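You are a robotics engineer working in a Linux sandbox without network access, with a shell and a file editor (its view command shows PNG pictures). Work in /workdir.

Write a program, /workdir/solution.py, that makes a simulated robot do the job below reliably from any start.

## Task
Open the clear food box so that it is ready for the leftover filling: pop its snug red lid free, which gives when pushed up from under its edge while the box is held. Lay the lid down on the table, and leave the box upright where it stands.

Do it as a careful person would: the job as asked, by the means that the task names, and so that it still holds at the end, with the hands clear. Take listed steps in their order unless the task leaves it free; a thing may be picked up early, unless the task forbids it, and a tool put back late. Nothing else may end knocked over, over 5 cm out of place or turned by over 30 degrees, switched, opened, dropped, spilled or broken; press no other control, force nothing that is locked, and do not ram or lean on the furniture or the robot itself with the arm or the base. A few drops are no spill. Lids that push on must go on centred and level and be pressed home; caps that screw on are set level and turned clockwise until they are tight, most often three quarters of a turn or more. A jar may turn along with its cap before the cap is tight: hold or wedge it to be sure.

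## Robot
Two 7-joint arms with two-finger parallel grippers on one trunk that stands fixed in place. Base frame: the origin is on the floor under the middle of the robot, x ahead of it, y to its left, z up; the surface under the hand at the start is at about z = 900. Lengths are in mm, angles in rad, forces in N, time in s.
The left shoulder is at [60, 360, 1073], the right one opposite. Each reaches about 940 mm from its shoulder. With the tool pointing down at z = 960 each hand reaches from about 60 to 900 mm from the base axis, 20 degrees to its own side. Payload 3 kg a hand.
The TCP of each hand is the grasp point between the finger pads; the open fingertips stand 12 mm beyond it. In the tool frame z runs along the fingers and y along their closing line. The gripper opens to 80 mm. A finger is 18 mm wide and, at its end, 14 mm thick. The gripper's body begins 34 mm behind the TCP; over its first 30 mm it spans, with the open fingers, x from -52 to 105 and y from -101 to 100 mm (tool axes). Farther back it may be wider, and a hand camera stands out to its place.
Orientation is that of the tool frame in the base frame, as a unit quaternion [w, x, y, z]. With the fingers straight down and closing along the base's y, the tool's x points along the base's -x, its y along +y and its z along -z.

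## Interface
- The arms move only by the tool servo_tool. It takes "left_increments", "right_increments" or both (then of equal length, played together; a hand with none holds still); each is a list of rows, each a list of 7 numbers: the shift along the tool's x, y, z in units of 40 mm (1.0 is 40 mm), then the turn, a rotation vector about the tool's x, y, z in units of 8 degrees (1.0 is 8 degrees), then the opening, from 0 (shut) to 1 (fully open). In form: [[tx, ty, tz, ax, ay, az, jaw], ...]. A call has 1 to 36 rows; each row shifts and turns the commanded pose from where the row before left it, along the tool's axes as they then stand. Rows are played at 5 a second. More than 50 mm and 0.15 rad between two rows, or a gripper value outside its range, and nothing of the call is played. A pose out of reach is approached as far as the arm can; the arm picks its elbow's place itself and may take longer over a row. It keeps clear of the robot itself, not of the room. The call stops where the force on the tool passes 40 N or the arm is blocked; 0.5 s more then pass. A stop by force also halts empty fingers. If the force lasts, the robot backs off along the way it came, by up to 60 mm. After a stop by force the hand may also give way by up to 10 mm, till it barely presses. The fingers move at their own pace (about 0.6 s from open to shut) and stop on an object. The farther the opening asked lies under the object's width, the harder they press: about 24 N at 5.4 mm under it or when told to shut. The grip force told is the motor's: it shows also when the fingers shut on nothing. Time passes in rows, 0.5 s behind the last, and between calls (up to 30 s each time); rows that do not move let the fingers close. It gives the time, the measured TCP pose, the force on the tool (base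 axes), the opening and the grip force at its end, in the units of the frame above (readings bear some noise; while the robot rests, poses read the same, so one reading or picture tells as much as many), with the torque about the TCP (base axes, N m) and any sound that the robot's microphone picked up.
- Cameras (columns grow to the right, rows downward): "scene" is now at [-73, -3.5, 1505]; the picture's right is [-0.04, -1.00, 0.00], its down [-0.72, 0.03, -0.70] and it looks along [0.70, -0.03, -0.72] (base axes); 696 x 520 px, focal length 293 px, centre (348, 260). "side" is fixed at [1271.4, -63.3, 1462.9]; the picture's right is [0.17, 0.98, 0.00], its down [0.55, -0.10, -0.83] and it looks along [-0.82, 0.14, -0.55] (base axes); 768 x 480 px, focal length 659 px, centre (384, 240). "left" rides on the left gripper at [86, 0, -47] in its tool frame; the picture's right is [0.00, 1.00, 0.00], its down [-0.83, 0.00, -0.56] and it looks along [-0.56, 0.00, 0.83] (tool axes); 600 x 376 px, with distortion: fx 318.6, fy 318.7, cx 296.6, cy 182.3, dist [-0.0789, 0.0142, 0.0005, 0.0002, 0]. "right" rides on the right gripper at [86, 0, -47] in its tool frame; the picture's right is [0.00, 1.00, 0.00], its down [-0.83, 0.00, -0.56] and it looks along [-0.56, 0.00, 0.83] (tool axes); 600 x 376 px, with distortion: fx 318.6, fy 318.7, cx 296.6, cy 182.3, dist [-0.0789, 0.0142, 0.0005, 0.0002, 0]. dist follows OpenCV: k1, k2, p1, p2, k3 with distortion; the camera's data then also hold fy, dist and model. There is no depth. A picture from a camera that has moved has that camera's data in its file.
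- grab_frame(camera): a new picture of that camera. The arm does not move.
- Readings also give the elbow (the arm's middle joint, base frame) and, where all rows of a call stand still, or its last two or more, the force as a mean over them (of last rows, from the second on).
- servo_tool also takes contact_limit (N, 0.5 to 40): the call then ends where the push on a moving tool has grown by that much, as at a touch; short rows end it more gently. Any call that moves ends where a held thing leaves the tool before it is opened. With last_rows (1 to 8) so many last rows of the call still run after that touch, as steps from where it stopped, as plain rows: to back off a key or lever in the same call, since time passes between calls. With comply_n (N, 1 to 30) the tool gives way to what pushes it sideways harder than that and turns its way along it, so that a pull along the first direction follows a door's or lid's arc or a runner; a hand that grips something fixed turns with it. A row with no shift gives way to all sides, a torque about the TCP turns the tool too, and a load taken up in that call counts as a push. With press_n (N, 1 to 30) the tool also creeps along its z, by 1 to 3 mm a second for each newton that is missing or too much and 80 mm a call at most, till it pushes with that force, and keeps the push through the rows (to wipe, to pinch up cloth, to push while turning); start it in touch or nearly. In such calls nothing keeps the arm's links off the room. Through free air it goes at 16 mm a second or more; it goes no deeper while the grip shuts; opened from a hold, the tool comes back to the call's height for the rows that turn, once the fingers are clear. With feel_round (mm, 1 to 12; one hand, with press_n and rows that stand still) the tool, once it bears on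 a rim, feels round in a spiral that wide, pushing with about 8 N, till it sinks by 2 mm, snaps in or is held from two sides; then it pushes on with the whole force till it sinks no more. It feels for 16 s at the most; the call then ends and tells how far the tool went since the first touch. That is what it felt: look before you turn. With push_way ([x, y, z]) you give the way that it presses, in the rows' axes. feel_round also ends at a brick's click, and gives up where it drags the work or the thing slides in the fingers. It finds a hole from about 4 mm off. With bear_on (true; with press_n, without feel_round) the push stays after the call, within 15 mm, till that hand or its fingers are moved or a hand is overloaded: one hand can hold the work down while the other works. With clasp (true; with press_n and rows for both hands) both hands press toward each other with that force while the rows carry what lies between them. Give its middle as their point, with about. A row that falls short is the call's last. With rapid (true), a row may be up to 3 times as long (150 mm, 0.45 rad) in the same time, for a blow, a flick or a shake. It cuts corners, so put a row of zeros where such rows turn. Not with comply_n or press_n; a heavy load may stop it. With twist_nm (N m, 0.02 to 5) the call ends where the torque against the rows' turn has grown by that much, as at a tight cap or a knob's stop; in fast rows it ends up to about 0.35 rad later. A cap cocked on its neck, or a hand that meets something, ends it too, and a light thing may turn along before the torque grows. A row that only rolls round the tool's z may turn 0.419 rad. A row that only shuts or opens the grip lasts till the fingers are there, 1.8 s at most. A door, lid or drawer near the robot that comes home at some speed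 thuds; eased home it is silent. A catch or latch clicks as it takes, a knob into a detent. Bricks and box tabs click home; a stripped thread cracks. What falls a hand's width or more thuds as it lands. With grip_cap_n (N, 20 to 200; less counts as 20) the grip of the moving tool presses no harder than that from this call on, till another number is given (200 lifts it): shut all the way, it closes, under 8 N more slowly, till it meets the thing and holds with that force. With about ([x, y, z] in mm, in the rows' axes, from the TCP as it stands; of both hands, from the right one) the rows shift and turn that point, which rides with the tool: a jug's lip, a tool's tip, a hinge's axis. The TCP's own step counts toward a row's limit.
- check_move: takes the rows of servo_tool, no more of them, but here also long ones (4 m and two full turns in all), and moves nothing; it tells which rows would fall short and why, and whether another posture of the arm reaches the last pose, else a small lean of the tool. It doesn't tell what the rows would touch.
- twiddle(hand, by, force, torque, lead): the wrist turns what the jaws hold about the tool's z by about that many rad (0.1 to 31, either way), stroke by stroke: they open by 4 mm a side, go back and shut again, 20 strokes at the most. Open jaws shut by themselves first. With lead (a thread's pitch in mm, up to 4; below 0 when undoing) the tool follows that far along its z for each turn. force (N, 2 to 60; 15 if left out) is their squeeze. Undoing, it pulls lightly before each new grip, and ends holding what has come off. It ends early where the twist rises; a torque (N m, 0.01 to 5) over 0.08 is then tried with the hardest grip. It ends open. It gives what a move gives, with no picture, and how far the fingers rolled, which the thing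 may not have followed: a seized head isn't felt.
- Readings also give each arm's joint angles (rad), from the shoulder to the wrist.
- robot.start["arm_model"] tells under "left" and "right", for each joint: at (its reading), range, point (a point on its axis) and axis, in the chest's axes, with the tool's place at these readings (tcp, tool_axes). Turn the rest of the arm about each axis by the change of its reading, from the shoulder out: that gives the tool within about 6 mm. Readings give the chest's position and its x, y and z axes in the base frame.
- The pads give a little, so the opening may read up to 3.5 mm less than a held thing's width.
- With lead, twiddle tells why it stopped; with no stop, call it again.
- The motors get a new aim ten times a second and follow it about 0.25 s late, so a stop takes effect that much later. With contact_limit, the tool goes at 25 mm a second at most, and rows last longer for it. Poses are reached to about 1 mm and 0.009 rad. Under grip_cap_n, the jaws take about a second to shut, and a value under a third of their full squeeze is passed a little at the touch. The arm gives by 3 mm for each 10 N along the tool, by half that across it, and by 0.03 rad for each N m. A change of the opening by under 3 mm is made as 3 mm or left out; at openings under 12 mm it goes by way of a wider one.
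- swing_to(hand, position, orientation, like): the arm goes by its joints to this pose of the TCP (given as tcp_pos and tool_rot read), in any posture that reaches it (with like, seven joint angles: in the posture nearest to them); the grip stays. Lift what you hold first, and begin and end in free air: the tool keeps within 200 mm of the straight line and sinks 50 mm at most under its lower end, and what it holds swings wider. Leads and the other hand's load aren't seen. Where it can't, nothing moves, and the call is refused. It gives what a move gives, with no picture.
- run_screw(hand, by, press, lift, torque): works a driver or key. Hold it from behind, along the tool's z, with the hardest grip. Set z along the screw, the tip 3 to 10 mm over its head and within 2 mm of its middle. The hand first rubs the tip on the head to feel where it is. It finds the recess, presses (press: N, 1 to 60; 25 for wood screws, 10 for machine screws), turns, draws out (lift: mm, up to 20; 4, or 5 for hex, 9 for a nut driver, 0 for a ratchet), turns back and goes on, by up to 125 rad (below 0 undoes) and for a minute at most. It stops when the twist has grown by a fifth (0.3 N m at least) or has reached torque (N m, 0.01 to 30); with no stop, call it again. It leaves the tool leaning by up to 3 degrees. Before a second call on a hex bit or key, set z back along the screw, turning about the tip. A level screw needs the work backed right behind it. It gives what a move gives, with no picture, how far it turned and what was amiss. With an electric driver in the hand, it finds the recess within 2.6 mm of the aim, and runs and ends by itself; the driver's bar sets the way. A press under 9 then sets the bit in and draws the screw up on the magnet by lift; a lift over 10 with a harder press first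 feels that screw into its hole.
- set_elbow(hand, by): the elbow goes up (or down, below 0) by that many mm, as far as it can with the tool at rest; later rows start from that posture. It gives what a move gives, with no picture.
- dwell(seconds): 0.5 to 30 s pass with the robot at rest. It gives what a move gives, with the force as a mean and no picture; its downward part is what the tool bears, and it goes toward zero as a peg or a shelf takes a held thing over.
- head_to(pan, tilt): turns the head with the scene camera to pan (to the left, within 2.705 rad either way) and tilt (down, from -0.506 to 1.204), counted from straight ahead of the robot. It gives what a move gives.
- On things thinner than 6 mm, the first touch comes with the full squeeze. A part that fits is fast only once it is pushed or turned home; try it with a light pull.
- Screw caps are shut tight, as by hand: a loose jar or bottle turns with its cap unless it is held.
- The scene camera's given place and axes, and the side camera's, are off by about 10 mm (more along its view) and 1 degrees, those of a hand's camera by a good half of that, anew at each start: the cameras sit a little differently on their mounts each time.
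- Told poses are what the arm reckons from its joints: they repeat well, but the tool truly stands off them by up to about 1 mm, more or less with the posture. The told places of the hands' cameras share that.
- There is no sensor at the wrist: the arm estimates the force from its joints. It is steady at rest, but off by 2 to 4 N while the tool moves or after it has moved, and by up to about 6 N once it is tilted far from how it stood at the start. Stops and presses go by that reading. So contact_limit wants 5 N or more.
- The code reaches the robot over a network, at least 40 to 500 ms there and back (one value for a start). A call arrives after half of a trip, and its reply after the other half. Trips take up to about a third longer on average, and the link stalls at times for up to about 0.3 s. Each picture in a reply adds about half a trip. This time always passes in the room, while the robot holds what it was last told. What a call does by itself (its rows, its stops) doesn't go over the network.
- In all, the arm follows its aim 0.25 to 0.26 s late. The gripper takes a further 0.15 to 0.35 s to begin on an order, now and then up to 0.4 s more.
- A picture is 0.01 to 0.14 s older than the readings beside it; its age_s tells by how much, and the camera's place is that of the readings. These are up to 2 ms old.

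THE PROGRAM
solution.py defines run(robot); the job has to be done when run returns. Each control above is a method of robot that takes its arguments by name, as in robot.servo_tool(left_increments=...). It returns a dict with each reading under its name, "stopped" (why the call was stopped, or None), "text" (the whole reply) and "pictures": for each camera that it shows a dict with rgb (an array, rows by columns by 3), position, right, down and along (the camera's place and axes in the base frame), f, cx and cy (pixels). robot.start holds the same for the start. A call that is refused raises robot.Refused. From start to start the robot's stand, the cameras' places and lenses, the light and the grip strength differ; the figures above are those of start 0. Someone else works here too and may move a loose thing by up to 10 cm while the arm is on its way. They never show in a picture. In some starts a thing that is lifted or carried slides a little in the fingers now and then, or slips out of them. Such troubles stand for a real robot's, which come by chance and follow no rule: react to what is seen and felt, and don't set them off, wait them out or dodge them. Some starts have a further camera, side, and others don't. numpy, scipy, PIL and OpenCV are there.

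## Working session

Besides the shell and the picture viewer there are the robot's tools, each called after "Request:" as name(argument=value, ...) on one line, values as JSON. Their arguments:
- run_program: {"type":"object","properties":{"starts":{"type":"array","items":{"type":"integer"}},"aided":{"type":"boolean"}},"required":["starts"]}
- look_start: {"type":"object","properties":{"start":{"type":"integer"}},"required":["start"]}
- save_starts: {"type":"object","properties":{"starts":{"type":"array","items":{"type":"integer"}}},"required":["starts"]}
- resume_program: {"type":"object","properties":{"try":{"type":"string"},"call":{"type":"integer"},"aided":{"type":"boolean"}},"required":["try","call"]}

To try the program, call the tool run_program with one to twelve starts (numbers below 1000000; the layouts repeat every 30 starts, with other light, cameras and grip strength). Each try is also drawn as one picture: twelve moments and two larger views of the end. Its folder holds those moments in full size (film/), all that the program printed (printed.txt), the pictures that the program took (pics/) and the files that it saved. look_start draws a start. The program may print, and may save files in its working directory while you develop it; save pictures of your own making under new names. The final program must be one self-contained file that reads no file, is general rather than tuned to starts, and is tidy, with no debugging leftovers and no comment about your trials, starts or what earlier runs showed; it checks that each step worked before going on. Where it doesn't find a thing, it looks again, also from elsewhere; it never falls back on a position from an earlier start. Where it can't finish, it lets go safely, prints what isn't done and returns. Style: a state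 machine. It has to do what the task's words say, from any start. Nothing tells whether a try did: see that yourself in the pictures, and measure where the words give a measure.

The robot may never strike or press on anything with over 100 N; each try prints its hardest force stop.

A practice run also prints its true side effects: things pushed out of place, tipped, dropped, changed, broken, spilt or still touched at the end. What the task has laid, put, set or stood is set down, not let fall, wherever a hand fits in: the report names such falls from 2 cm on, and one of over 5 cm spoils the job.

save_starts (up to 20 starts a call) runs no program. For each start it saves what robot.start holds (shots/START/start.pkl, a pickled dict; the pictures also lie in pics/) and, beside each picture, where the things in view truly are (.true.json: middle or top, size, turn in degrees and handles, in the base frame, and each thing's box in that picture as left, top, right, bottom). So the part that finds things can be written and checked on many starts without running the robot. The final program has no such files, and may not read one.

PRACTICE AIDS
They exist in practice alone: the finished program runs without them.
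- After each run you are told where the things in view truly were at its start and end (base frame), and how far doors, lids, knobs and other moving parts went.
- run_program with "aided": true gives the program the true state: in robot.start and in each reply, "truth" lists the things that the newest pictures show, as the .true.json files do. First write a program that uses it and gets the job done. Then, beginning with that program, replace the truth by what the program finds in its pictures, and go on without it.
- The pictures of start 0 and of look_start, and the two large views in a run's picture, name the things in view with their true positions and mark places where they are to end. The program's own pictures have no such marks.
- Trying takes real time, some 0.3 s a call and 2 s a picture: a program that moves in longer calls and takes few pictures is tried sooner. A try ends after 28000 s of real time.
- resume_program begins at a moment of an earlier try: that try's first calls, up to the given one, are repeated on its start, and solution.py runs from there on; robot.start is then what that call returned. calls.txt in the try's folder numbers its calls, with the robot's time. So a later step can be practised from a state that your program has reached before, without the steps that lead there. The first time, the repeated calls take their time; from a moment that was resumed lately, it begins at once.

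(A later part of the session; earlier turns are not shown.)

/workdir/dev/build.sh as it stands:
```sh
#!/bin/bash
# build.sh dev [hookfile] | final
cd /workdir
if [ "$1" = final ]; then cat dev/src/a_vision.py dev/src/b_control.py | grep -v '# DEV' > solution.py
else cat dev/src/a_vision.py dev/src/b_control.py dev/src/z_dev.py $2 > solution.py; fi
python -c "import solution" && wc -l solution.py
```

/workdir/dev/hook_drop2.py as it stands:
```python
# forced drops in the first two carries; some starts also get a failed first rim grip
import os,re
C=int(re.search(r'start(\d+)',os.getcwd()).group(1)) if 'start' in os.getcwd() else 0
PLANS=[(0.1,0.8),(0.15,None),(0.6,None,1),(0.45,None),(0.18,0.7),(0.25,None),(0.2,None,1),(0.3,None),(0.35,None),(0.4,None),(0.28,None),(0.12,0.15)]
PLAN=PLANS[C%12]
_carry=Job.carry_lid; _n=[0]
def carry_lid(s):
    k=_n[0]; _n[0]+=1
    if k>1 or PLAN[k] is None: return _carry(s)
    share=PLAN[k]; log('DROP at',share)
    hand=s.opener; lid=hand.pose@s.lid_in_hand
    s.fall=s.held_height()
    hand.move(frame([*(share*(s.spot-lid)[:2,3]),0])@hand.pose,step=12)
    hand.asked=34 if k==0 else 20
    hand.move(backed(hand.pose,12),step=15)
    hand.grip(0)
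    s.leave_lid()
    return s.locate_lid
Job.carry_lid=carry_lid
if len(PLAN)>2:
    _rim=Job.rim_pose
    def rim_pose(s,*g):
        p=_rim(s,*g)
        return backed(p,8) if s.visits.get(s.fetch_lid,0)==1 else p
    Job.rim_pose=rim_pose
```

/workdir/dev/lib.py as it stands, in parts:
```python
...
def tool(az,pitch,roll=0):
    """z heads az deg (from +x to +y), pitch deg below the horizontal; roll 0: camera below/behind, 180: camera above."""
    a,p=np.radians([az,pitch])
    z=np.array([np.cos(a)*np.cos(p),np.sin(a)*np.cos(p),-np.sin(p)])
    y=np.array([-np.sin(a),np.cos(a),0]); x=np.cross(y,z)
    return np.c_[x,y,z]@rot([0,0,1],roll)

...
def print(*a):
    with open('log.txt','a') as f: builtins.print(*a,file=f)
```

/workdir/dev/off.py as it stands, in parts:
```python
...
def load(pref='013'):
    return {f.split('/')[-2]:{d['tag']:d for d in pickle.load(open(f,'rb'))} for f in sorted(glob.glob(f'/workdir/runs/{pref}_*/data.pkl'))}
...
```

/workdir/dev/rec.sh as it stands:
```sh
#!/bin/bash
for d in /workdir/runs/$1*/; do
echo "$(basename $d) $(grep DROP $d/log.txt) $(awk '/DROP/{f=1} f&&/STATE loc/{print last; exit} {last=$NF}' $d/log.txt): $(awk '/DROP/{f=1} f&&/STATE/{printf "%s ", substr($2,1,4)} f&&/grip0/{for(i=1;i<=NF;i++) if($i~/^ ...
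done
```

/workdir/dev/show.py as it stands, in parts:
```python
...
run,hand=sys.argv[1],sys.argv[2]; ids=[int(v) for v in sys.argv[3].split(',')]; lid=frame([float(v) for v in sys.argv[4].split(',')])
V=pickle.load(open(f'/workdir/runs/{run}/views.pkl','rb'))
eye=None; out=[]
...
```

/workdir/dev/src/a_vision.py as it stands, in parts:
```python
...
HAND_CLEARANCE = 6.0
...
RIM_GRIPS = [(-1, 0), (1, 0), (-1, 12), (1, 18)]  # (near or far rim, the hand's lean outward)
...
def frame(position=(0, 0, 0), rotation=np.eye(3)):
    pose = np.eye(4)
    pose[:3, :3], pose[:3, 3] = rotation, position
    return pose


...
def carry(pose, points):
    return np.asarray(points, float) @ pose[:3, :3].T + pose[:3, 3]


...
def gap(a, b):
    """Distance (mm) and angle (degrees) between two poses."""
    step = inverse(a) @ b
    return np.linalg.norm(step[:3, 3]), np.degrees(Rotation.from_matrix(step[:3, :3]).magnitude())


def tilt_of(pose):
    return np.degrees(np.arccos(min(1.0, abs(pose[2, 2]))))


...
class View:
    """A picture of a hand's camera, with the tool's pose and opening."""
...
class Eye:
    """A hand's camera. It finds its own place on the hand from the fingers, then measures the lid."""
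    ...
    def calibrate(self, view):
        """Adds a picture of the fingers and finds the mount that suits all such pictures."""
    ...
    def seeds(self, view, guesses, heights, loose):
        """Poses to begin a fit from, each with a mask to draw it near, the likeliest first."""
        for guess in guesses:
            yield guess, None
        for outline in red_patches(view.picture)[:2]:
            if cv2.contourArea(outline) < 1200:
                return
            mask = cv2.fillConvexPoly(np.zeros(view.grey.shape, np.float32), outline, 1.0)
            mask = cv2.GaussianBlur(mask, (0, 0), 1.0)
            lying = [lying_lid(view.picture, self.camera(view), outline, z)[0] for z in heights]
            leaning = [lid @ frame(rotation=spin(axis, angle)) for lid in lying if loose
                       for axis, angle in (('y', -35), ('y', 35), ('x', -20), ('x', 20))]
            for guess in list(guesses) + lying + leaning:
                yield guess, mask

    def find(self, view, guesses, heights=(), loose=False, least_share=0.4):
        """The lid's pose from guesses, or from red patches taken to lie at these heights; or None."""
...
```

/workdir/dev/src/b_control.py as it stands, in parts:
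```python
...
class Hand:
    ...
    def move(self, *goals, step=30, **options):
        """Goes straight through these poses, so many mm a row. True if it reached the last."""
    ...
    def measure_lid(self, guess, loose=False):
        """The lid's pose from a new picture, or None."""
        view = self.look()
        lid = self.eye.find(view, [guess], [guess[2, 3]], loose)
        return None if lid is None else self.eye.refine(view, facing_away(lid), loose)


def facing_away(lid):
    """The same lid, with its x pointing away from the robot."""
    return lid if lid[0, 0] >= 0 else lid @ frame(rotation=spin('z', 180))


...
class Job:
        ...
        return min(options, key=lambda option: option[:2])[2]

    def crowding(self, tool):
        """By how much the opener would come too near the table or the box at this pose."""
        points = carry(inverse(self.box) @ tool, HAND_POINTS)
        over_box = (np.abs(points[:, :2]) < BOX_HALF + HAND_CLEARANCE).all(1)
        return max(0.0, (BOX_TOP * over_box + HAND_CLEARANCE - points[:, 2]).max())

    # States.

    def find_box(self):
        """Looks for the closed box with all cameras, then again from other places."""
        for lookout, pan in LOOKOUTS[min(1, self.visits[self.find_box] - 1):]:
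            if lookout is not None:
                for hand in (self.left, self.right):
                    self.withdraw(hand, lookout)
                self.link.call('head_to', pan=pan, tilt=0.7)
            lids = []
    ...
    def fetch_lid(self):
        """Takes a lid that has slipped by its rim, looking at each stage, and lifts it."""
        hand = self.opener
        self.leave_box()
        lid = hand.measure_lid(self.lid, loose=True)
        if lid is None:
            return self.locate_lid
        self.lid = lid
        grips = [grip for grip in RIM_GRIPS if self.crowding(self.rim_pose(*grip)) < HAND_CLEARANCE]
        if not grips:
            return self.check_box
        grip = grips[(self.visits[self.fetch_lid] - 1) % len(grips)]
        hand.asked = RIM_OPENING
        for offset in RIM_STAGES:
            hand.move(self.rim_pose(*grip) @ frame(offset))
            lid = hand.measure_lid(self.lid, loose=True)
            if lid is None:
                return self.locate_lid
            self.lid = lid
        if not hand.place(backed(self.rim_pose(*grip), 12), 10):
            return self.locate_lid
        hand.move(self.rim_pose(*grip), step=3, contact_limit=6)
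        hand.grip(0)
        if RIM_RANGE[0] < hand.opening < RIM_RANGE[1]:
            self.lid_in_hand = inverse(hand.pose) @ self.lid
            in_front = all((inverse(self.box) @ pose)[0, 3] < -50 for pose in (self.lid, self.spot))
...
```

```bash
cd /workdir && dev/rec.sh 029 | cut -c1-220; for s in 7; do echo == $s; awk '/DROP/{f=1} f' runs/029_start$s/log.txt | grep -v TEXT | sed 's/food\[[^ ]*//; s/err\[[^]]*\]//' | cut -c1-230 | head -48; done
```

```text
029_start0 DROP at 0.1
DROP at 0.8 -0.29]: (op0.0) loca fetc (op10.9) (op0.0) loca fetc (op11.5) carr lay_ loca chec | food[780,50,930]y0t0 lid[666,89,913]y0t3  END True True True
029_start1 DROP at 0.15 -0.52]: (op0.0) loca fetc (op10.8) carr lay_ loca chec | food[831,0,930]y0t0 lid[709,78,913]y0t3  END True True True
029_start2 DROP at 0.6 -0.14]: (op0.0) loca fetc (op0.0) loca fetc (op11.2) carr lay_ loca chec | food[780,0,930]y0t0 lid[662,41,913]y1t3  END True True True
029_start3 DROP at 0.45 -0.2]: (op0.0) loca fetc (op10.8) F loca fetc (op11.5) carr lay_ loca chec | food[787,49,930]y0t0 lid[668,90,913]y-2t3  END True True True
029_start4 DROP at 0.18
DROP at 0.7 -0.49]: (op0.0) loca fetc (op10.6) (op0.0) loca chec | food[830,0,930]y0t0 lid[739,39,913]y3t3  END True True True
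029_start5 DROP at 0.25 -0.25]: (op0.0) loca fetc (op11.7) carr lay_ loca chec | food[781,1,930]y0t0 lid[663,68,913]y0t3  END True True True
029_start6 DROP at 0.2 -0.29]: (op0.0) loca fetc (op0.0) loca fetc (op11.4) carr lay_ loca chec | food[780,50,930]y0t0 lid[666,90,913]y-1t3  END True True True
029_start7 DROP at 0.3 -0.48]: (op0.0) loca fetc F loca fetc F loca fetc F (op12.4) carr lay_ loca chec | food[830,0,930]y0t0 lid[715,41,913]y0t3  END True True True
== 7
DROP at 0.3
  50.5 l move  [746.8  16.6 993.3]  F[0.1, -2.9, -0.6] op19.4    lid[795,12,988]y0t0 J [0.98, 0.63, -0.61, 1.76, -0.57, 0.14, -0.45]
  51.9 l move  [ 738.    17.2 1001. ]  F[0.4, -1.9, 0.7] op34.4    lid[755,21,949]y-6t89 J [1.0, 0.6, -0.63, 1.8, -0.59, 0.15, -0.43]
  53.5 l grip0 g14.4  [ 738.    17.2 1001. ]  F[0.6, -3.8, 0.9] op0.0    lid[759,20,949]y-3t88 J [1.0, 0.6, -0.64, 1.8, -0.59, 0.15, -0.43]
  54.9 l grip12 g0.1  [ 738.    17.2 1001.1]  F[0.7, -4.0, 0.6] op12.0    lid[759,20,949]y-3t88 J [1.0, 0.6, -0.64, 1.8, -0.59, 0.15, -0.43]
  56.3 l move  [ 726.1   16.4 1004.5]  F[0.4, -3.2, 1.5] op12.0    lid[757,20,949]y-3t90 J [1.05, 0.57, -0.67, 1.84, -0.61, 0.14, -0.4]
  57.7 l move  [ 697.4   17.3 1093.7]  F[-0.1, -3.1, 0.1] op12.0    lid[757,20,949]y-3t90 J [1.14, 0.35, -0.7, 1.9, -0.62, 0.3, -0.48]
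STATE locate_lid
  59.6 l move  [ 659.9  169.5 1100.3]  F[-0.3, -1.7, -0.3] op12.0    lid[757,20,949]y-3t90 J [0.91, 0.03, -0.59, 2.14, -0.29, 0.49, -1.03]
    find#10 [786.3  -4.2 920.2] h-6.8 t80.7 share 0.70 cal True
    refine [772.   12.1 941. ] h-3.5 t87.6 n 1 mount [-1.5  1.5 -6.1] [ 0.3 -0.5  0. ]
STATE fetch_lid
  62.6 r grip80 g0.1  [830.  -62.6 933.1]  F[1.0, -2.0, -3.0] op80.0    lid[757,20,949]y-3t90 J [0.0, 1.1, 0.35, 0.97, 0.91, 1.1, 1.27]
  64.6 r move  [ 829.6 -116.2  933.1]  F[0.7, -1.4, -4.0] op80.0    lid[757,20,949]y-3t90 J [-0.08, 1.06, 0.35, 1.04, 0.92, 1.15, 1.22]
  66.2 r move  [ 829.9 -117.  1062.4]  F[1.6, -1.9, -4.6] op80.0    lid[757,20,949]y-3t90 J [-0.09, 0.91, 0.35, 1.0, 0.89, 1.25, 1.39]
    find#11 [766.2  18.2 948.8] h-3.0 t90.0 share 0.86 cal True
    refine [766.4  18.  948.7] h176.9 t89.7 n 1 mount [-1.4  1.5 -6.2] [ 0.3 -0.6  0. ]
  73.9 l move  [ 638.6   65.  1016.1]  F[0.0, -2.2, 0.6] op22.0    lid[757,20,949]y-3t90 J [1.88, 1.44, -1.44, 1.99, 2.86, 0.14, 0.18]
    find#12 [766.5  18.4 947.2] h178.2 t88.7 share 0.94 cal True
    refine [766.9  19.5 947. ] h177.1 t89.9 n 2 mount [-1.3  2.3 -6.5] [ 0.8 -0.6  0.1]
  77.1 l move  [ 695.6   -7.3 1001.9]  F[0.2, -4.3, 1.4] op22.0    lid[757,20,949]y-3t90 J [1.65, 1.47, -1.35, 1.58, 2.61, -0.05, 0.43]
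    find#13 [765.2  19.6 948.7] h176.7 t89.5 share 0.75 cal True
    refine [765.3  19.6 948.7] h-3.2 t88.7 n 1 mount [-1.3  1.4 -6.1] [ 0.3 -0.6  0.1]
  81.4 l move FAIL [701.4  -7.4 986.5]  F[0.0, -5.1, 4.5] op22.0 stopped in row 11 (left hand): the force on the tool passed its limit at 52 N (the reading   lid[757,20,949]y-3t90 J [1.46, 1.28, -0.99, 1.44, 2.02, -0.43, -0.17]
STATE locate_lid
  86.1 l move  [ 657.2  166.6 1103. ]  F[-0.1, -2.7, 0.0] op22.0    lid[757,20,949]y-3t90 J [1.7, 1.34, -1.83, 2.05, 1.45, 1.16, -2.02]
    find#14 [766.3  18.3 948.4] h-3.1 t89.7 share 0.88 cal True
    refine [765.3  18.9 949. ] h176.6 t89.7 n 1 mount [-1.2  1.4 -6.2] [ 0.3 -0.6  0.1]
STATE fetch_lid
  88.9 r grip80 g0.0  [ 830.4 -116.7 1062.9]  F[-0.1, -2.2, -3.7] op80.0    lid[757,20,949]y-3t90 J [-0.09, 0.91, 0.35, 1.0, 0.89, 1.25, 1.39]
    find#15 [766.3  18.4 948.4] h176.9 t89.6 share 0.88 cal True
    refine [765.4  18.9 948.9] h176.6 t89.6 n 2 mount [-1.3  1.5 -6.2] [ 0.3 -0.6  0.1]
  96.6 l move  [ 637.6   65.4 1016.6]  F[0.1, -3.9, 0.8] op22.0    lid[757,20,949]y-3t90 J [1.88, 1.45, -1.44, 1.99, 2.85, 0.15, 0.19]
    find#16 [766.4  18.2 947.4] h178.4 t88.6 share 0.90 cal True
    refine [766.4  19.4 947.3] h176.6 t89.6 n 3 mount [-1.2  2.1 -6.5] [ 0.7 -0.7  0.1]
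  99.9 l move  [ 693.7   -7.3 1002.6]  F[0.5, -2.9, 0.7] op22.0    lid[757,20,949]y-3t90 J [1.67, 1.5, -1.36, 1.61, 2.6, -0.02, 0.47]
    find#17 [765.1  19.7 948.3] h176.9 t89.5 share 0.76 cal True
    refine [765.3  19.7 948.3] h-2.9 t88.6 n 1 mount [-1.2  1.4 -6.2] [ 0.3 -0.7  0.1]
  104.3 l move FAIL [701.6  -6.8 983.5]  F[1.0, -5.3, 0.6] op22.0 stopped in row 11 (left hand): the force on the tool passed its limit at 51 N (the reading   lid[757,20,949]y-3t90 J [1.48, 1.33, -1.03, 1.46, 2.0, -0.41, -0.11]
STATE locate_lid
  109.0 l move  [ 658.3  167.3 1104.6]  F[-0.9, -3.2, 0.8] op22.0    lid[757,20,949]y-3t90 J [1.69, 1.33, -1.83, 2.04, 1.44, 1.18, -2.02]
    find#18 [765.1  19.5 948.9] h-2.8 t89.8 share 0.92 cal True
    refine [765.6  19.4 948. ] h-3.1 t89.5 n 2 mount [-1.3  1.8 -6.3] [ 0.5 -0.6  0.1]
STATE fetch_lid
  111.9 r grip80 g0.1  [ 830.7 -116.6 1062.8]  F[0.6, -1.8, -3.3] op80.0    lid[757,20,949]y-3t90 J [-0.09, 0.91, 0.35, 1.0, 0.89, 1.25, 1.39]
    find#19 [764.9  19.5 949. ] h-2.8 t89.8 share 0.92 cal True
    refine [765.7  19.3 948. ] h-3.2 t89.8 n 3 mount [-1.3  1.8 -6.4] [ 0.5 -0.6  0.1]
  115.7 l move  [ 639.6  -13.6 1028.3]  F[-0.4, -3.2, -0.2] op22.0    lid[757,20,949]y-3t90 J [1.89, 1.49, -1.4, 1.92, 2.0, 0.14, -2.04]
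```

View /workdir/runs/029_start7/film.png

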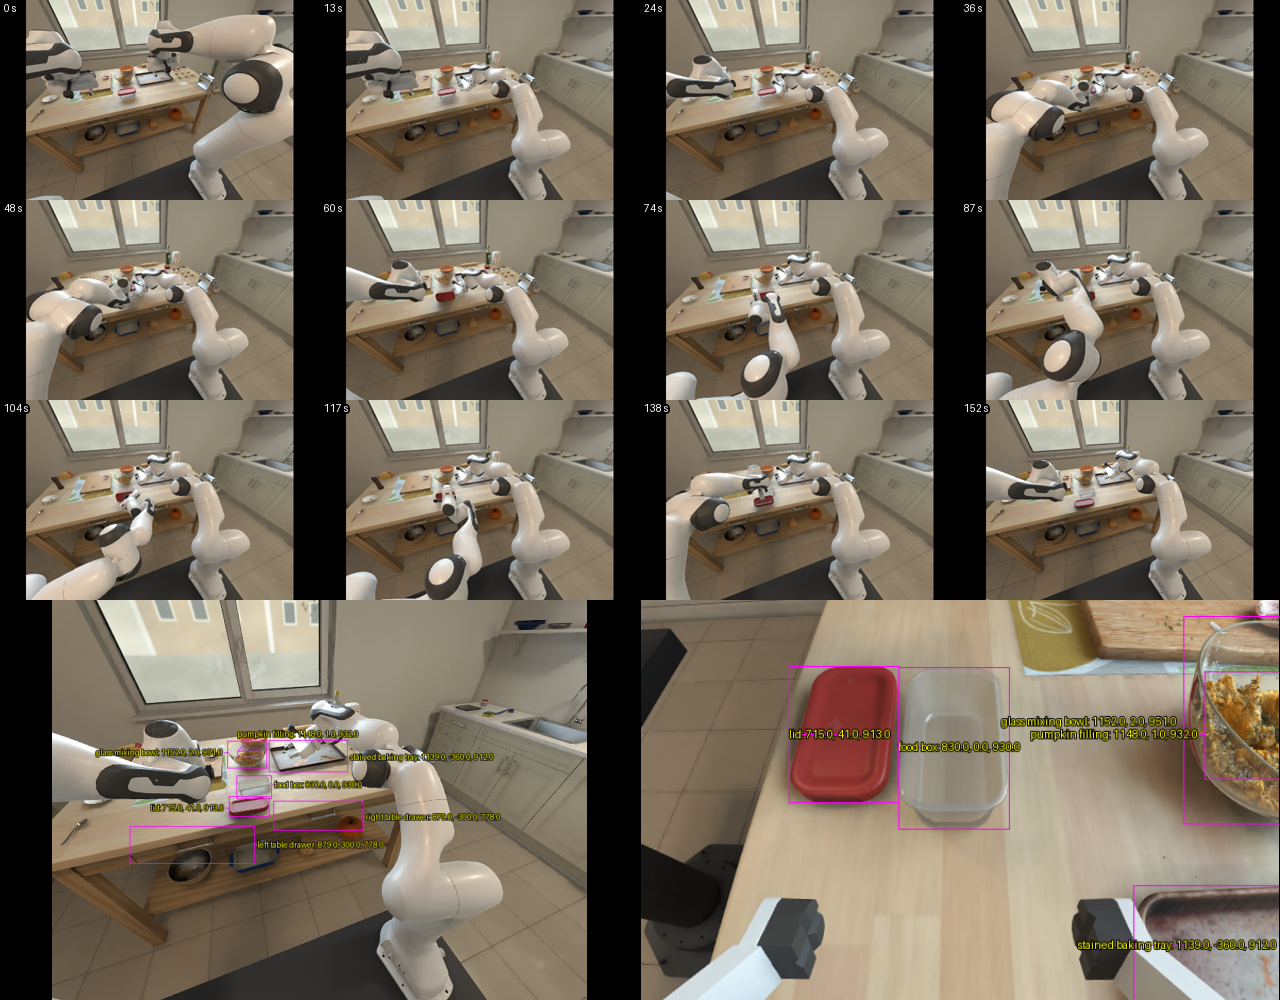

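```bash
cd /workdir && for s in 7 3; do echo == $s; awk '/DROP/{f=1} f' runs/029_start$s/log.txt | grep -v TEXT | sed 's/err\[[^]]*\]//; s/ J \[.*//' | cut -c1-200 > /tmp/l$s; done; tail -n +49 /tmp/l7 | head -14; echo; sed -n 8,34p /tmp/l3
```

```text
== 7
== 3
    find#20 [763.5  23.9 948.5] h-5.7 t87.0 share 0.93 cal True
    refine [768.4  16.  946. ] h177.1 t88.7 n 1 mount [-1.2  1.5 -6.2] [ 0.3 -0.6  0.1]
  121.5 l move FAIL [671.  -17.5 951.3]  F[-3.4, -4.8, 0.7] op22.0 stopped in row 18 (left hand): the force on the tool passed its limit at 40 N (the reading  food[830,0,930]y0t0 lid[757,20,949]y-3t90
    find#21 [765.   19.8 949.3] h176.3 t89.0 share 0.81 cal True
    refine [765.5  19.7 949.1] h-3.4 t88.7 n 1 mount [-1.2  1.5 -6.3] [ 0.3 -0.6  0.1]
  127.7 l move  [735.7  21.4 999.6]  F[0.3, -4.4, 1.3] op22.0   food[830,0,930]y0t0 lid[757,20,949]y-3t90
  128.6 l move  [734.8  21.9 999.6]  F[0.1, -4.0, 0.7] op22.0   food[830,0,930]y0t0 lid[757,20,949]y-3t90
  130.2 l move  [746.3  20.8 996.3]  F[-0.5, -4.0, 0.4] op22.0   food[830,0,930]y0t0 lid[758,20,949]y-3t89
  131.8 l grip0 g19.4  [746.3  20.9 996.2]  F[-0.4, -4.2, 0.3] op12.4   food[830,0,930]y0t0 lid[759,20,950]y-3t87
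  133.0 l move  [ 746.4   21.2 1011.3]  F[0.6, -3.1, -0.7] op12.4   food[830,0,930]y0t0 lid[759,20,965]y-3t87
    find#22 [767.4  18.7 964.4] h-2.8 t85.5 share 0.76 cal True
STATE carry_lid
  138.0 l move  [749.   40.8 966.7]  F[0.8, -1.8, 0.0] op11.8   food[830,0,930]y0t0 lid[709,40,941]y0t14
STATE lay_lid

STATE locate_lid
  62.2 l move  [ 608.6  218.8 1100.7]  F[1.7, -0.4, 1.4] op11.9   food[780,50,930]y0t0 lid[705,76,938]y-10t40
    find#10 [710.7  76.4 929.5] h-8.2 t37.4 share 0.86 cal True
    refine [709.9  75.9 930.9] h-9.8 t39.8 n 1 mount [ 1.2  1.  -1. ] [ 0.  -0.1 -0.1]
STATE fetch_lid
  65.3 r grip80 g0.1  [779.7 -12.8 933.3]  F[1.7, 0.6, 1.1] op80.1   food[780,50,930]y0t0 lid[705,76,938]y-10t40
  67.4 r move  [779.3 -66.3 933.6]  F[2.1, 2.2, 2.2] op80.1   food[780,50,930]y0t0 lid[705,76,938]y-10t40
  69.0 r move  [ 780.7  -67.6 1062.9]  F[1.7, 1.0, 2.2] op80.1   food[780,50,930]y0t0 lid[705,76,938]y-10t40
    find#11 [710.3  75.7 930.5] h-9.3 t40.2 share 0.89 cal True
    refine [710.1  75.8 930.7] h-9.5 t40.0 n 2 mount [ 1.2  1.  -1. ] [ 0.  -0.1 -0.1]
  73.0 l move  [ 650.    45.3 1061.3]  F[1.8, 1.5, 0.9] op22.0   food[780,50,930]y0t0 lid[705,76,938]y-10t40
    find#12 [709.5  78.2 932.3] h-9.9 t42.1 share 1.00 cal True
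    refine [709.7  75.6 930.8] h-9.9 t40.1 n 3 mount [ 1.3  1.  -1. ] [ 0.  -0.2 -0.1]
  76.4 l move  [ 700.5  108.8 1014.9]  F[1.1, -0.7, 2.0] op22.0   food[780,50,930]y0t0 lid[705,76,938]y-10t40
    find#13 [710.1  75.3 931.4] h-9.4 t39.5 share 0.85 cal True
    refine [710.2  75.  931.2] h-9.8 t39.8 n 4 mount [ 1.1  0.9 -0.9] [-0.1 -0.1 -0.1]
  80.0 l move  [719.6  73.9 986.8]  F[-1.0, 0.0, -1.2] op22.0   food[780,50,930]y0t0 lid[705,76,938]y-10t40
  81.7 l move  [727.5  72.4 978.2]  F[-1.9, 0.2, 2.6] op21.7   food[781,50,930]y0t0 lid[706,76,938]y-10t40
  83.4 l grip0 g35.3  [727.4  72.4 978. ]  F[-1.0, 0.0, 2.2] op10.8   food[781,50,930]y0t0 lid[706,76,938]y-10t40
  84.8 l move FAIL [727.6  72.4 992.7]  F[-0.8, 1.7, 0.0] op0.0 stopped in row 3 (left hand): the held thing left the tool; the commanded pose is now the   food[782,50,930]y0t0 lid[714,75,941]y-8t45
  86.5 l grip12 g0.0  [727.6  72.4 992.6]  F[-0.8, 1.7, -0.1] op11.9   food[782,50,930]y0t0 lid[714,75,941]y-8t45
  87.8 l move  [717.2  73.8 996.3]  F[0.8, 1.7, 1.5] op11.9   food[782,50,930]y0t0 lid[714,75,941]y-8t45
  89.3 l move  [ 692.    79.8 1084.4]  F[-0.7, 0.6, -0.2] op11.9   food[782,50,930]y0t0 lid[714,75,941]y-8t45
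STATE locate_lid
  91.2 l move  [ 609.9  219.3 1099.7]  F[1.7, 0.7, 1.8] op11.9   food[782,50,930]y0t0 lid[714,75,941]y-8t45
    find#14 [720.1  74.5 934.1] h-7.8 t44.8 share 0.87 cal True
    refine [719.8  74.1 934.5] h-8.5 t44.9 n 1 mount [ 1.1  1.  -1. ] [ 0.  -0.1 -0.1]
```

```bash
cd /workdir && python - <<'E'
p='dev/src/b_control.py'
s=open(p).read()
def rep(a,b):
    global s
    assert s.count(a)==1,(a,s.count(a))
    s=s.replace(a,b)
rep('''    """The same lid, with its x pointing away from the robot."""
    return lid if lid[0, 0] >= 0 else''','''    """The same lid with its y to the robot's left: top up, its x then points away from the robot."""
    return lid if lid[1, 1] >= 0 else''')
rep('''        grips = [grip for grip in RIM_GRIPS if self.crowding(self.rim_pose(*grip)) < HAND_CLEARANCE]
''','''        grips = [grip for grip in RIM_GRIPS if self.is_handy(self.rim_pose(*grip))]
''')
rep('''            hand.move(self.rim_pose(*grip) @ frame(offset))
            lid = hand.measure_lid(self.lid, loose=True)
            if lid is None:
''','''            hand.move(self.rim_pose(*grip) @ frame(offset), contact_limit=15)
            lid = hand.measure_lid(self.lid, loose=True)
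            if lid is None or not np.less(gap(self.lid, lid), (25, 15)).all():
''')
rep('''    # States.
''','''    def is_handy(self, tool):
        """Whether the opener has room at this pose and need not point back at the robot."""
        return self.crowding(tool) < HAND_CLEARANCE and tool[0, 2] > -0.5

    # States.
''')
open(p,'w').write(s)
p='dev/hook_drop2.py'
s=open(p).read()
import re
s=re.sub(r"PLANS=.*\n","PLANS=[(0.3,None),(0.25,None),(0.35,None),(0.4,None),(0.33,None),(0.25,None),(0.35,None),(0.3,None),(0.28,None),(0.5,None),(0.4,None),(0.3,None)]\n",s)
open(p,'w').write(s)
E
dev/build.sh dev dev/hook_drop2.py
```

```text
1080 solution.py
```

Request:
run_program(starts=[4,5,6,7,8,10,11,12], aided=true)

```text
start 4: the program ran to its end; ended at 109 s after 84 calls; force stops 0; side effects: none; picture: runs/030_start4/film.png
truly, at the start (base frame, mm): food box middle [830.0, 0.0, 930.0], turned -90.0 degrees; lid middle [830.0, 0.0, 959.0], turned -90.0 degrees
truly, at the end (base frame, mm): food box middle [830.0, 0.0, 930.0], turned -90.0 degrees; lid middle [714.0, 55.0, 913.0], turned -90.0 degrees; right table drawer middle [879.0, -300.0, 778.0], slid to 0.0 (shut 0.0, open 360.0); stained baking tray middle [1139.0, -360.0, 912.0], turned -89.0 degrees; glass mixing bowl middle [1152.0, 2.0, 951.0], turned -90.0 degrees; pumpkin filling middle [1148.0, 1.0, 932.0]; left table drawer middle [879.0, 300.0, 778.0], slid to 0.0 (shut 0.0, open 360.0); burnt pumpkin scrap middle [1232.0, -226.0, 904.0], turned -90.0 degrees
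truly, parts that move: right table drawer slides from 0 (shut) to 360 (open) mm: 0 at the start, 0 to 0 on the way, 0 at the end; left table drawer slides from 0 (shut) to 360 (open) mm: 0 at the start, 0 to 0 on the way, 0 at the end
Done: the box stands open in its place and its lid lies on the table.

start 5: the program ran to its end; ended at 111 s after 82 calls; force stops 0; side effects: none; picture: runs/030_start5/film.png
truly, at the start (base frame, mm): food box middle [780.0, 0.0, 930.0], turned -90.0 degrees; lid middle [780.0, 0.0, 959.0], turned -90.0 degrees
truly, at the end (base frame, mm): food box middle [782.0, 0.0, 930.0], turned -90.0 degrees; lid middle [663.0, 73.0, 913.0], turned -90.0 degrees; right table drawer middle [829.0, -300.0, 778.0], slid to 0.0 (shut 0.0, open 360.0); stained baking tray middle [1089.0, -360.0, 912.0], turned -89.0 degrees; glass mixing bowl middle [1102.0, 2.0, 951.0], turned -90.0 degrees; pumpkin filling middle [1098.0, 1.0, 932.0]; left table drawer middle [829.0, 300.0, 778.0], slid to 0.0 (shut 0.0, open 360.0); burnt pumpkin scrap middle [1182.0, -226.0, 904.0], turned -90.0 degrees
truly, parts that move: right table drawer slides from 0 (shut) to 360 (open) mm: 0 at the start, 0 to 0 on the way, 0 at the end; left table drawer slides from 0 (shut) to 360 (open) mm: 0 at the start, 0 to 0 on the way, 0 at the end
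Done: the box stands open in its place and its lid lies on the table.

start 6: the program ran to its end; ended at 145 s after 84 calls; force stops 0; side effects: none; picture: runs/030_start6/film.png
truly, at the start (base frame, mm): food box middle [780.0, 50.0, 930.0], turned -90.0 degrees; lid middle [780.0, 50.0, 959.0], turned -90.0 degrees
truly, at the end (base frame, mm): food box middle [781.0, 50.0, 930.0], turned -90.0 degrees; lid middle [666.0, 90.0, 913.0], turned -90.0 degrees; right table drawer middle [829.0, -250.0, 778.0], slid to 0.0 (shut 0.0, open 360.0); stained baking tray middle [1089.0, -310.0, 912.0], turned -89.0 degrees; glass mixing bowl middle [1103.0, 52.0, 951.0], turned -90.0 degrees; pumpkin filling middle [1098.0, 51.0, 932.0]; left table drawer middle [829.0, 350.0, 778.0], slid to 0.0 (shut 0.0, open 360.0); burnt pumpkin scrap middle [1182.0, -176.0, 904.0], turned -90.0 degrees
truly, parts that move: right table drawer slides from 0 (shut) to 360 (open) mm: 0 at the start, 0 to 0 on the way, 0 at the end; left table drawer slides from 0 (shut) to 360 (open) mm: 0 at the start, 0 to 0 on the way, 0 at the end
Done: the box stands open in its place and its lid lies on the table.

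start 7: the program ran to its end; ended at 111 s after 80 calls; force stops 0; side effects: none; picture: runs/030_start7/film.png
truly, at the start (base frame, mm): food box middle [830.0, 0.0, 930.0], turned -90.0 degrees
truly, at the end (base frame, mm): food box middle [830.0, 0.0, 930.0], turned -90.0 degrees; lid middle [715.0, 41.0, 913.0], turned -90.0 degrees; right table drawer middle [879.0, -300.0, 778.0], slid to 0.0 (shut 0.0, open 360.0); stained baking tray middle [1139.0, -360.0, 912.0], turned -89.0 degrees; glass mixing bowl middle [1152.0, 2.0, 951.0], turned -90.0 degrees; pumpkin filling middle [1148.0, 1.0, 932.0]; left table drawer middle [879.0, 300.0, 778.0], slid to 0.0 (shut 0.0, open 360.0); burnt pumpkin scrap middle [1232.0, -226.0, 904.0], turned -90.0 degrees
truly, parts that move: right table drawer slides from 0 (shut) to 360 (open) mm: 0 at the start, 0 to 0 on the way, 0 at the end; left table drawer slides from 0 (shut) to 360 (open) mm: 0 at the start, 0 to 0 on the way, 0 at the end
Done: the box stands open in its place and its lid lies on the table.

start 8: the program ran to its end; ended at 85 s after 58 calls; force stops 0; side effects: none; picture: runs/030_start8/film.png
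truly, at the start (base frame, mm): food box middle [780.0, 0.0, 930.0], turned -90.0 degrees; lid middle [780.0, 0.0, 959.0], turned -90.0 degrees; left table drawer middle [829.0, 300.0, 778.0], slid to 0.0 (shut 0.0, open 360.0)
truly, at the end (base frame, mm): food box middle [780.0, 0.0, 930.0], turned -90.0 degrees; lid middle [711.0, 21.0, 949.0], turned -87.0 degrees; right table drawer middle [829.0, -300.0, 778.0], slid to 0.0 (shut 0.0, open 360.0); stained baking tray middle [1089.0, -360.0, 912.0], turned -89.0 degrees; glass mixing bowl middle [1102.0, 2.0, 951.0], turned -90.0 degrees; pumpkin filling middle [1098.0, 1.0, 932.0]; left table drawer middle [829.0, 300.0, 778.0], slid to 0.0 (shut 0.0, open 360.0); burnt pumpkin scrap middle [1182.0, -226.0, 904.0], turned -90.0 degrees
truly, parts that move: left table drawer slides from 0 (shut) to 360 (open) mm: 0 at the start, 0 to 0 on the way, 0 at the end; right table drawer slides from 0 (shut) to 360 (open) mm: 0 at the start, 0 to 0 on the way, 0 at the end
Not done: the lid is not set down by hand; the lid is not seen lying on the table.

start 10: the program ran to its end; ended at 135 s after 82 calls; force stops 0; side effects: none; picture: runs/030_start10/film.png
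truly, at the start (base frame, mm): food box middle [830.0, 0.0, 930.0], turned -90.0 degrees; lid middle [830.0, 0.0, 959.0], turned -90.0 degrees
truly, at the end (base frame, mm): food box middle [833.0, 0.0, 930.0], turned -91.0 degrees; lid middle [711.0, 44.0, 913.0], turned -91.0 degrees; right table drawer middle [879.0, -300.0, 778.0], slid to 0.0 (shut 0.0, open 360.0); stained baking tray middle [1139.0, -360.0, 912.0], turned -89.0 degrees; glass mixing bowl middle [1152.0, 2.0, 951.0], turned -90.0 degrees; pumpkin filling middle [1148.0, 1.0, 932.0]; left table drawer middle [879.0, 300.0, 778.0], slid to 0.0 (shut 0.0, open 360.0); burnt pumpkin scrap middle [1232.0, -226.0, 904.0], turned -90.0 degrees
truly, parts that move: right table drawer slides from 0 (shut) to 360 (open) mm: 0 at the start, 0 to 0 on the way, 0 at the end; left table drawer slides from 0 (shut) to 360 (open) mm: 0 at the start, 0 to 0 on the way, 0 at the end
Done: the box stands open in its place and its lid lies on the table.

start 11: the program ran to its end; ended at 127 s after 85 calls; force stops 0; side effects: none; picture: runs/030_start11/film.png
truly, at the start (base frame, mm): food box middle [780.0, 0.0, 930.0], turned -90.0 degrees; lid middle [780.0, 0.0, 959.0], turned -90.0 degrees; left table drawer middle [829.0, 300.0, 778.0], slid to 0.0 (shut 0.0, open 360.0)
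truly, at the end (base frame, mm): food box middle [780.0, 1.0, 930.0], turned -90.0 degrees; lid middle [662.0, 60.0, 913.0], turned -90.0 degrees; right table drawer middle [829.0, -300.0, 778.0], slid to 0.0 (shut 0.0, open 360.0); stained baking tray middle [1089.0, -360.0, 912.0], turned -89.0 degrees; glass mixing bowl middle [1102.0, 2.0, 951.0], turned -90.0 degrees; pumpkin filling middle [1098.0, 1.0, 932.0]; left table drawer middle [829.0, 300.0, 778.0], slid to 0.0 (shut 0.0, open 360.0); burnt pumpkin scrap middle [1182.0, -226.0, 904.0], turned -90.0 degrees
truly, parts that move: left table drawer slides from 0 (shut) to 360 (open) mm: 0 at the start, 0 to 0 on the way, 0 at the end; right table drawer slides from 0 (shut) to 360 (open) mm: 0 at the start, 0 to 0 on the way, 0 at the end
Done: the box stands open in its place and its lid lies on the table.

start 12: the program ran to its end; ended at 104 s after 82 calls; force stops 0; side effects: none; picture: runs/030_start12/film.png
truly, at the start (base frame, mm): food box middle [780.0, 50.0, 930.0], turned -90.0 degrees; lid middle [780.0, 50.0, 959.0], turned -90.0 degrees
truly, at the end (base frame, mm): food box middle [780.0, 50.0, 930.0], turned -90.0 degrees; lid middle [663.0, 92.0, 913.0], turned -90.0 degrees; right table drawer middle [829.0, -250.0, 778.0], slid to 0.0 (shut 0.0, open 360.0); stained baking tray middle [1089.0, -310.0, 912.0], turned -89.0 degrees; glass mixing bowl middle [1102.0, 52.0, 951.0], turned -90.0 degrees; pumpkin filling middle [1098.0, 51.0, 932.0]; left table drawer middle [829.0, 350.0, 778.0], slid to 0.0 (shut 0.0, open 360.0); burnt pumpkin scrap middle [1182.0, -176.0, 904.0], turned -90.0 degrees
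truly, parts that move: right table drawer slides from 0 (shut) to 360 (open) mm: 0 at the start, 0 to 0 on the way, 0 at the end; left table drawer slides from 0 (shut) to 360 (open) mm: 0 at the start, 0 to 0 on the way, 0 at the end
Done: the box stands open in its place and its lid lies on the table.
```

```bash
cd /workdir && dev/rec.sh 030 | cut -c1-200; for s in 4 5 6 7 10 11 12; do awk '/DROP/{f=1} f&&/STATE loc/{print last; exit} {last=$0}' runs/030_start$s/log.txt | grep -oE 'lid\[\S+' | tr '\n' ' '; done; echo; awk '/DROP/{f=1} f' runs/030_start8/log.txt | grep -v TEXT | sed 's/err\[[^]]*\]//; s/ J \[.*//' | cut -c1-160 | sed -n 7,22p
```

```text
030_start10 DROP at 0.4 -0.45]: (op0.0) loca fetc (op10.8) carr lay_ loca chec | food[833,0,930]y-1t0 lid[711,44,913]y-1t3  END True True True
030_start11 DROP at 0.3 -0.23]: (op0.0) loca fetc (op11.0) carr lay_ loca chec | food[780,1,930]y0t0 lid[662,60,913]y0t3  END True True True
030_start12 DROP at 0.3 -0.24]: (op0.0) loca fetc (op12.2) carr lay_ loca chec | food[780,50,930]y0t0 lid[663,92,913]y0t3  END True True True
030_start4 DROP at 0.33 -0.45]: (op0.0) loca fetc (op11.7) carr lay_ loca chec | food[830,0,930]y0t0 lid[714,55,913]y0t3  END True True True
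030_start5 DROP at 0.25 -0.24]: (op0.0) loca fetc (op10.9) carr lay_ loca chec | food[782,0,930]y0t0 lid[663,73,913]y0t3  END True True True
030_start6 DROP at 0.35 -0.22]: (op0.0) loca fetc (op10.8) carr lay_ loca chec | food[781,50,930]y0t0 lid[666,90,913]y0t3  END True True True
030_start7 DROP at 0.3 -0.47]: (op0.0) loca fetc (op12.4) carr lay_ loca chec | food[830,0,930]y0t0 lid[715,41,913]y0t3  END True True True
030_start8 DROP at 0.28 -0.22]: (op0.0) loca fetc chec | food[780,0,930]y0t0 lid[711,21,949]y3t90  END True False True
lid[750,22,949]y-1t90 lid[721,22,944]y-6t53 lid[713,71,941]y-8t45 lid[759,15,949]y2t90 lid[766,20,942]y-7t49 lid[708,19,949]y7t90 lid[704,66,949]y0t90 
  67.0 l move  [ 648.    16.9 1092.9]  F[1.3, 0.3, 0.5] op12.0   food[780,0,930]y0t0 lid[711,21,949]y3t90
STATE locate_lid
  69.0 l move  [ 609.8  168.6 1100.5]  F[0.5, 0.1, -0.2] op12.0   food[780,0,930]y0t0 lid[711,21,949]y3t90
    find#10 [755.1 -17.  889.3] h1.7 t73.7 share 0.66 cal True
    refine [753.4 -14.7 891.6] h1.9 t73.2 n 1 mount [4.7 2.7 0.4] [ 0.   0.2 -0.2]
STATE fetch_lid
  73.0 r grip80 g0.0  [780.  -63.6 932.6]  F[-1.9, 2.3, 0.4] op80.0   food[780,0,930]y0t0 lid[711,21,949]y3t90
  75.3 r move  [ 779.6 -117.7  933. ]  F[-1.7, 5.9, 1.4] op80.0   food[780,0,930]y0t0 lid[711,21,949]y3t90
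  77.1 r move  [ 779.8 -117.9 1061.6]  F[-0.9, 2.8, 0.4] op80.0   food[780,0,930]y0t0 lid[711,21,949]y3t90
    find#11 [746.   -8.8 904.4] h-0.7 t78.9 share 0.67 cal True
    refine [743.5  -6.6 907.7] h-1.3 t78.8 n 1 mount [4.7 2.7 0.4] [ 0.   0.2 -0.2]
STATE check_box
  81.0 r grip80 g0.1  [ 779.7 -117.7 1061.8]  F[-1.1, 2.9, 0.6] op80.0   food[780,0,930]y0t0 lid[711,21,949]y3t90
  82.5 r move  [ 780.1 -190.6 1091.2]  F[-0.3, 3.3, -0.5] op80.0   food[780,0,930]y0t0 lid[711,21,949]y3t90
    box [779.9  -2.2 900.4] h0.0 t0.0
END True False True
```

```bash
cd /workdir && python - <<'E'
p='dev/src/a_vision.py'
s=open(p).read()
a="for axis, angle in (('y', -35), ('y', 35), ('x', -20), ('x', 20))]"
assert s.count(a)==1
s=s.replace(a,"for axis, angle in (('y', -35), ('y', -85), ('y', 35), ('x', -20), ('x', 20))]")
open(p,'w').write(s)
E
dev/build.sh dev dev/hook_drop2.py; mkdir -p /tmp/w && cd /tmp/w && PYTHONPATH=/workdir python - <<'E'
import pickle, glob, time, numpy as np, solution as S, re
for d in sorted(glob.glob('/workdir/runs/030*')+glob.glob('/workdir/runs/029*')):
    V=pickle.load(open(d+'/views.pkl','rb'))
    L=[v for v in V if v[0]=='left']
    eye=None
    for k,(n,pic,tool,op,holds,truth) in enumerate(V[:11]):
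        if n!='left': continue
        view=S.View(pic,tool,op)
        if eye is None: eye=S.Eye(view)
        elif not holds: eye.calibrate(view)
    box=[int(x) for x in re.search(r'food\[(.*?)\]',truth).group(1).split(',')]
    t=time.process_time()
    lid=eye.find(view,[S.frame([box[0],box[1],951])],900+np.array([4,51.3,30]),loose=True)
    lid=None if lid is None else S.facing_away(lid)
    print(d[-12:],truth.split()[-1],None if lid is None else (S.carry(lid,[0,0,8]).round(),round(S.tilt_of(lid))),round(eye.share,2),round(time.process_time()-t,1))
E
```

```text
1080 solution.pyTraceback (most recent call last):
  File "<stdin>", line 1, in <module>
  File "/workdir/solution.py", line 12, in <module>
    import cv2
ModuleNotFoundError: No module named 'cv2'
```

```bash
cd /tmp/w && python - <<'E'
import sys; sys.path.insert(0,'/workdir')
import pickle, glob, time, numpy as np, solution as S, re
for d in sorted(glob.glob('/workdir/runs/030*')+glob.glob('/workdir/runs/029*')):
    V=pickle.load(open(d+'/views.pkl','rb'))
    eye=None
    for k,(n,pic,tool,op,holds,truth) in enumerate(V[:11]):
        if n!='left': continue
        view=S.View(pic,tool,op)
        if eye is None: eye=S.Eye(view)
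        elif not holds: eye.calibrate(view)
    box=[int(x) for x in re.search(r'food\[(.*?)\]',truth).group(1).split(',')]
    t=time.process_time()
    lid=eye.find(view,[S.frame([box[0],box[1],951])],900+np.array([4,51.3,30]),loose=True)
    lid=None if lid is None else S.facing_away(lid)
    print(d[-12:],truth.split()[-1],None if lid is None else (S.carry(lid,[0,0,8]).round(),round(S.tilt_of(lid))),round(eye.share,2),round(time.process_time()-t,1))
E
```

```text
s/029_start0 lid[751,53,965]y-3t15 (array([752.,  55., 963.]), 15) 0.83 0.0
s/029_start1 lid[765,17,948]y12t40 (array([765.,  18., 948.]), 39) 0.7 0.3
s/029_start2 lid[693,19,913]y0t3 (array([693.,  17., 911.]), 3) 0.87 0.0
s/029_start3 lid[705,76,938]y-10t40 (array([706.,  77., 936.]), 38) 0.87 0.0
s/029_start4 lid[766,16,948]y13t40 (array([768.,   8., 941.]), 42) 0.83 0.0
s/029_start5 lid[715,25,949]y-1t90 (array([716.,  25., 950.]), 89) 0.91 0.1
s/029_start6 lid[719,68,948]y10t41 (array([723.,  63., 941.]), 40) 0.85 0.0
s/029_start7 lid[757,20,949]y-3t90 (array([759.,  19., 949.]), 90) 0.88 0.1
/030_start10 lid[764,20,941]y-8t47 (array([765.,  21., 940.]), 46) 0.89 0.0
/030_start11 lid[708,19,949]y7t90 (array([709.,  17., 947.]), 90) 0.83 0.1
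/030_start12 lid[704,66,949]y0t90 (array([706.,  64., 948.]), 90) 0.9 0.1
s/030_start4 lid[750,22,949]y-1t90 (array([750.,  20., 949.]), 90) 0.94 0.1
s/030_start5 lid[720,22,943]y-7t52 (array([722.,  20., 942.]), 44) 0.85 0.0
s/030_start6 lid[711,71,940]y-8t44 (array([711.,  71., 939.]), 43) 0.94 0.0
s/030_start7 lid[759,15,949]y2t90 (array([761.,  14., 948.]), 90) 0.82 0.1
s/030_start8 lid[711,21,949]y3t90 (array([712.,  20., 947.]), 90) 0.81 0.1
```

Request:
run_program(starts=[8,9,13], aided=true)

```text
start 8: the program ran to its end; ended at 136 s after 86 calls; force stops 0; side effects: none; picture: runs/031_start8/film.png
truly, at the start (base frame, mm): food box middle [780.0, 0.0, 930.0], turned -90.0 degrees; lid middle [780.0, 0.0, 959.0], turned -90.0 degrees; left table drawer middle [829.0, 300.0, 778.0], slid to 0.0 (shut 0.0, open 360.0)
truly, at the end (base frame, mm): food box middle [780.0, 0.0, 930.0], turned -90.0 degrees; lid middle [664.0, 40.0, 913.0], turned -89.0 degrees; right table drawer middle [829.0, -300.0, 778.0], slid to 0.0 (shut 0.0, open 360.0); stained baking tray middle [1089.0, -360.0, 912.0], turned -89.0 degrees; glass mixing bowl middle [1102.0, 2.0, 951.0], turned -90.0 degrees; pumpkin filling middle [1098.0, 1.0, 932.0]; left table drawer middle [829.0, 300.0, 778.0], slid to 0.0 (shut 0.0, open 360.0); burnt pumpkin scrap middle [1182.0, -226.0, 904.0], turned -90.0 degrees
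truly, parts that move: left table drawer slides from 0 (shut) to 360 (open) mm: 0 at the start, 0 to 0 on the way, 0 at the end; right table drawer slides from 0 (shut) to 360 (open) mm: 0 at the start, 0 to 0 on the way, 0 at the end
Done: the box stands open in its place and its lid lies on the table.

start 9: the program ran to its end; ended at 112 s after 80 calls; force stops 0; side effects: none; picture: runs/031_start9/film.png
truly, at the start (base frame, mm): food box middle [780.0, 50.0, 930.0], turned -90.0 degrees; lid middle [780.0, 50.0, 959.0], turned -90.0 degrees
truly, at the end (base frame, mm): food box middle [781.0, 50.0, 930.0], turned -90.0 degrees; lid middle [665.0, 92.0, 913.0], turned -90.0 degrees; right table drawer middle [829.0, -250.0, 778.0], slid to 0.0 (shut 0.0, open 360.0); stained baking tray middle [1089.0, -310.0, 912.0], turned -89.0 degrees; glass mixing bowl middle [1103.0, 52.0, 951.0], turned -90.0 degrees; pumpkin filling middle [1098.0, 51.0, 932.0]; left table drawer middle [829.0, 350.0, 778.0], slid to 0.0 (shut 0.0, open 360.0); burnt pumpkin scrap middle [1182.0, -176.0, 904.0], turned -90.0 degrees
truly, parts that move: right table drawer slides from 0 (shut) to 360 (open) mm: 0 at the start, 0 to 0 on the way, 0 at the end; left table drawer slides from 0 (shut) to 360 (open) mm: 0 at the start, 0 to 0 on the way, 0 at the end
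Done: the box stands open in its place and its lid lies on the table.

start 13: the program ran to its end; ended at 116 s after 85 calls; force stops 0; side effects: none; picture: runs/031_start13/film.png
truly, at the start (base frame, mm): food box middle [830.0, 0.0, 930.0], turned -90.0 degrees; lid middle [830.0, 0.0, 959.0], turned -90.0 degrees
truly, at the end (base frame, mm): food box middle [830.0, 0.0, 930.0], turned -91.0 degrees; lid middle [716.0, 40.0, 913.0], turned -90.0 degrees; right table drawer middle [879.0, -300.0, 778.0], slid to 0.0 (shut 0.0, open 360.0); stained baking tray middle [1139.0, -360.0, 912.0], turned -89.0 degrees; glass mixing bowl middle [1152.0, 2.0, 951.0], turned -90.0 degrees; pumpkin filling middle [1148.0, 1.0, 932.0]; left table drawer middle [879.0, 300.0, 778.0], slid to 0.0 (shut 0.0, open 360.0); burnt pumpkin scrap middle [1232.0, -226.0, 904.0], turned -90.0 degrees
truly, parts that move: right table drawer slides from 0 (shut) to 360 (open) mm: 0 at the start, 0 to 0 on the way, 0 at the end; left table drawer slides from 0 (shut) to 360 (open) mm: 0 at the start, 0 to 0 on the way, 0 at the end
Done: the box stands open in its place and its lid lies on the table.
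```

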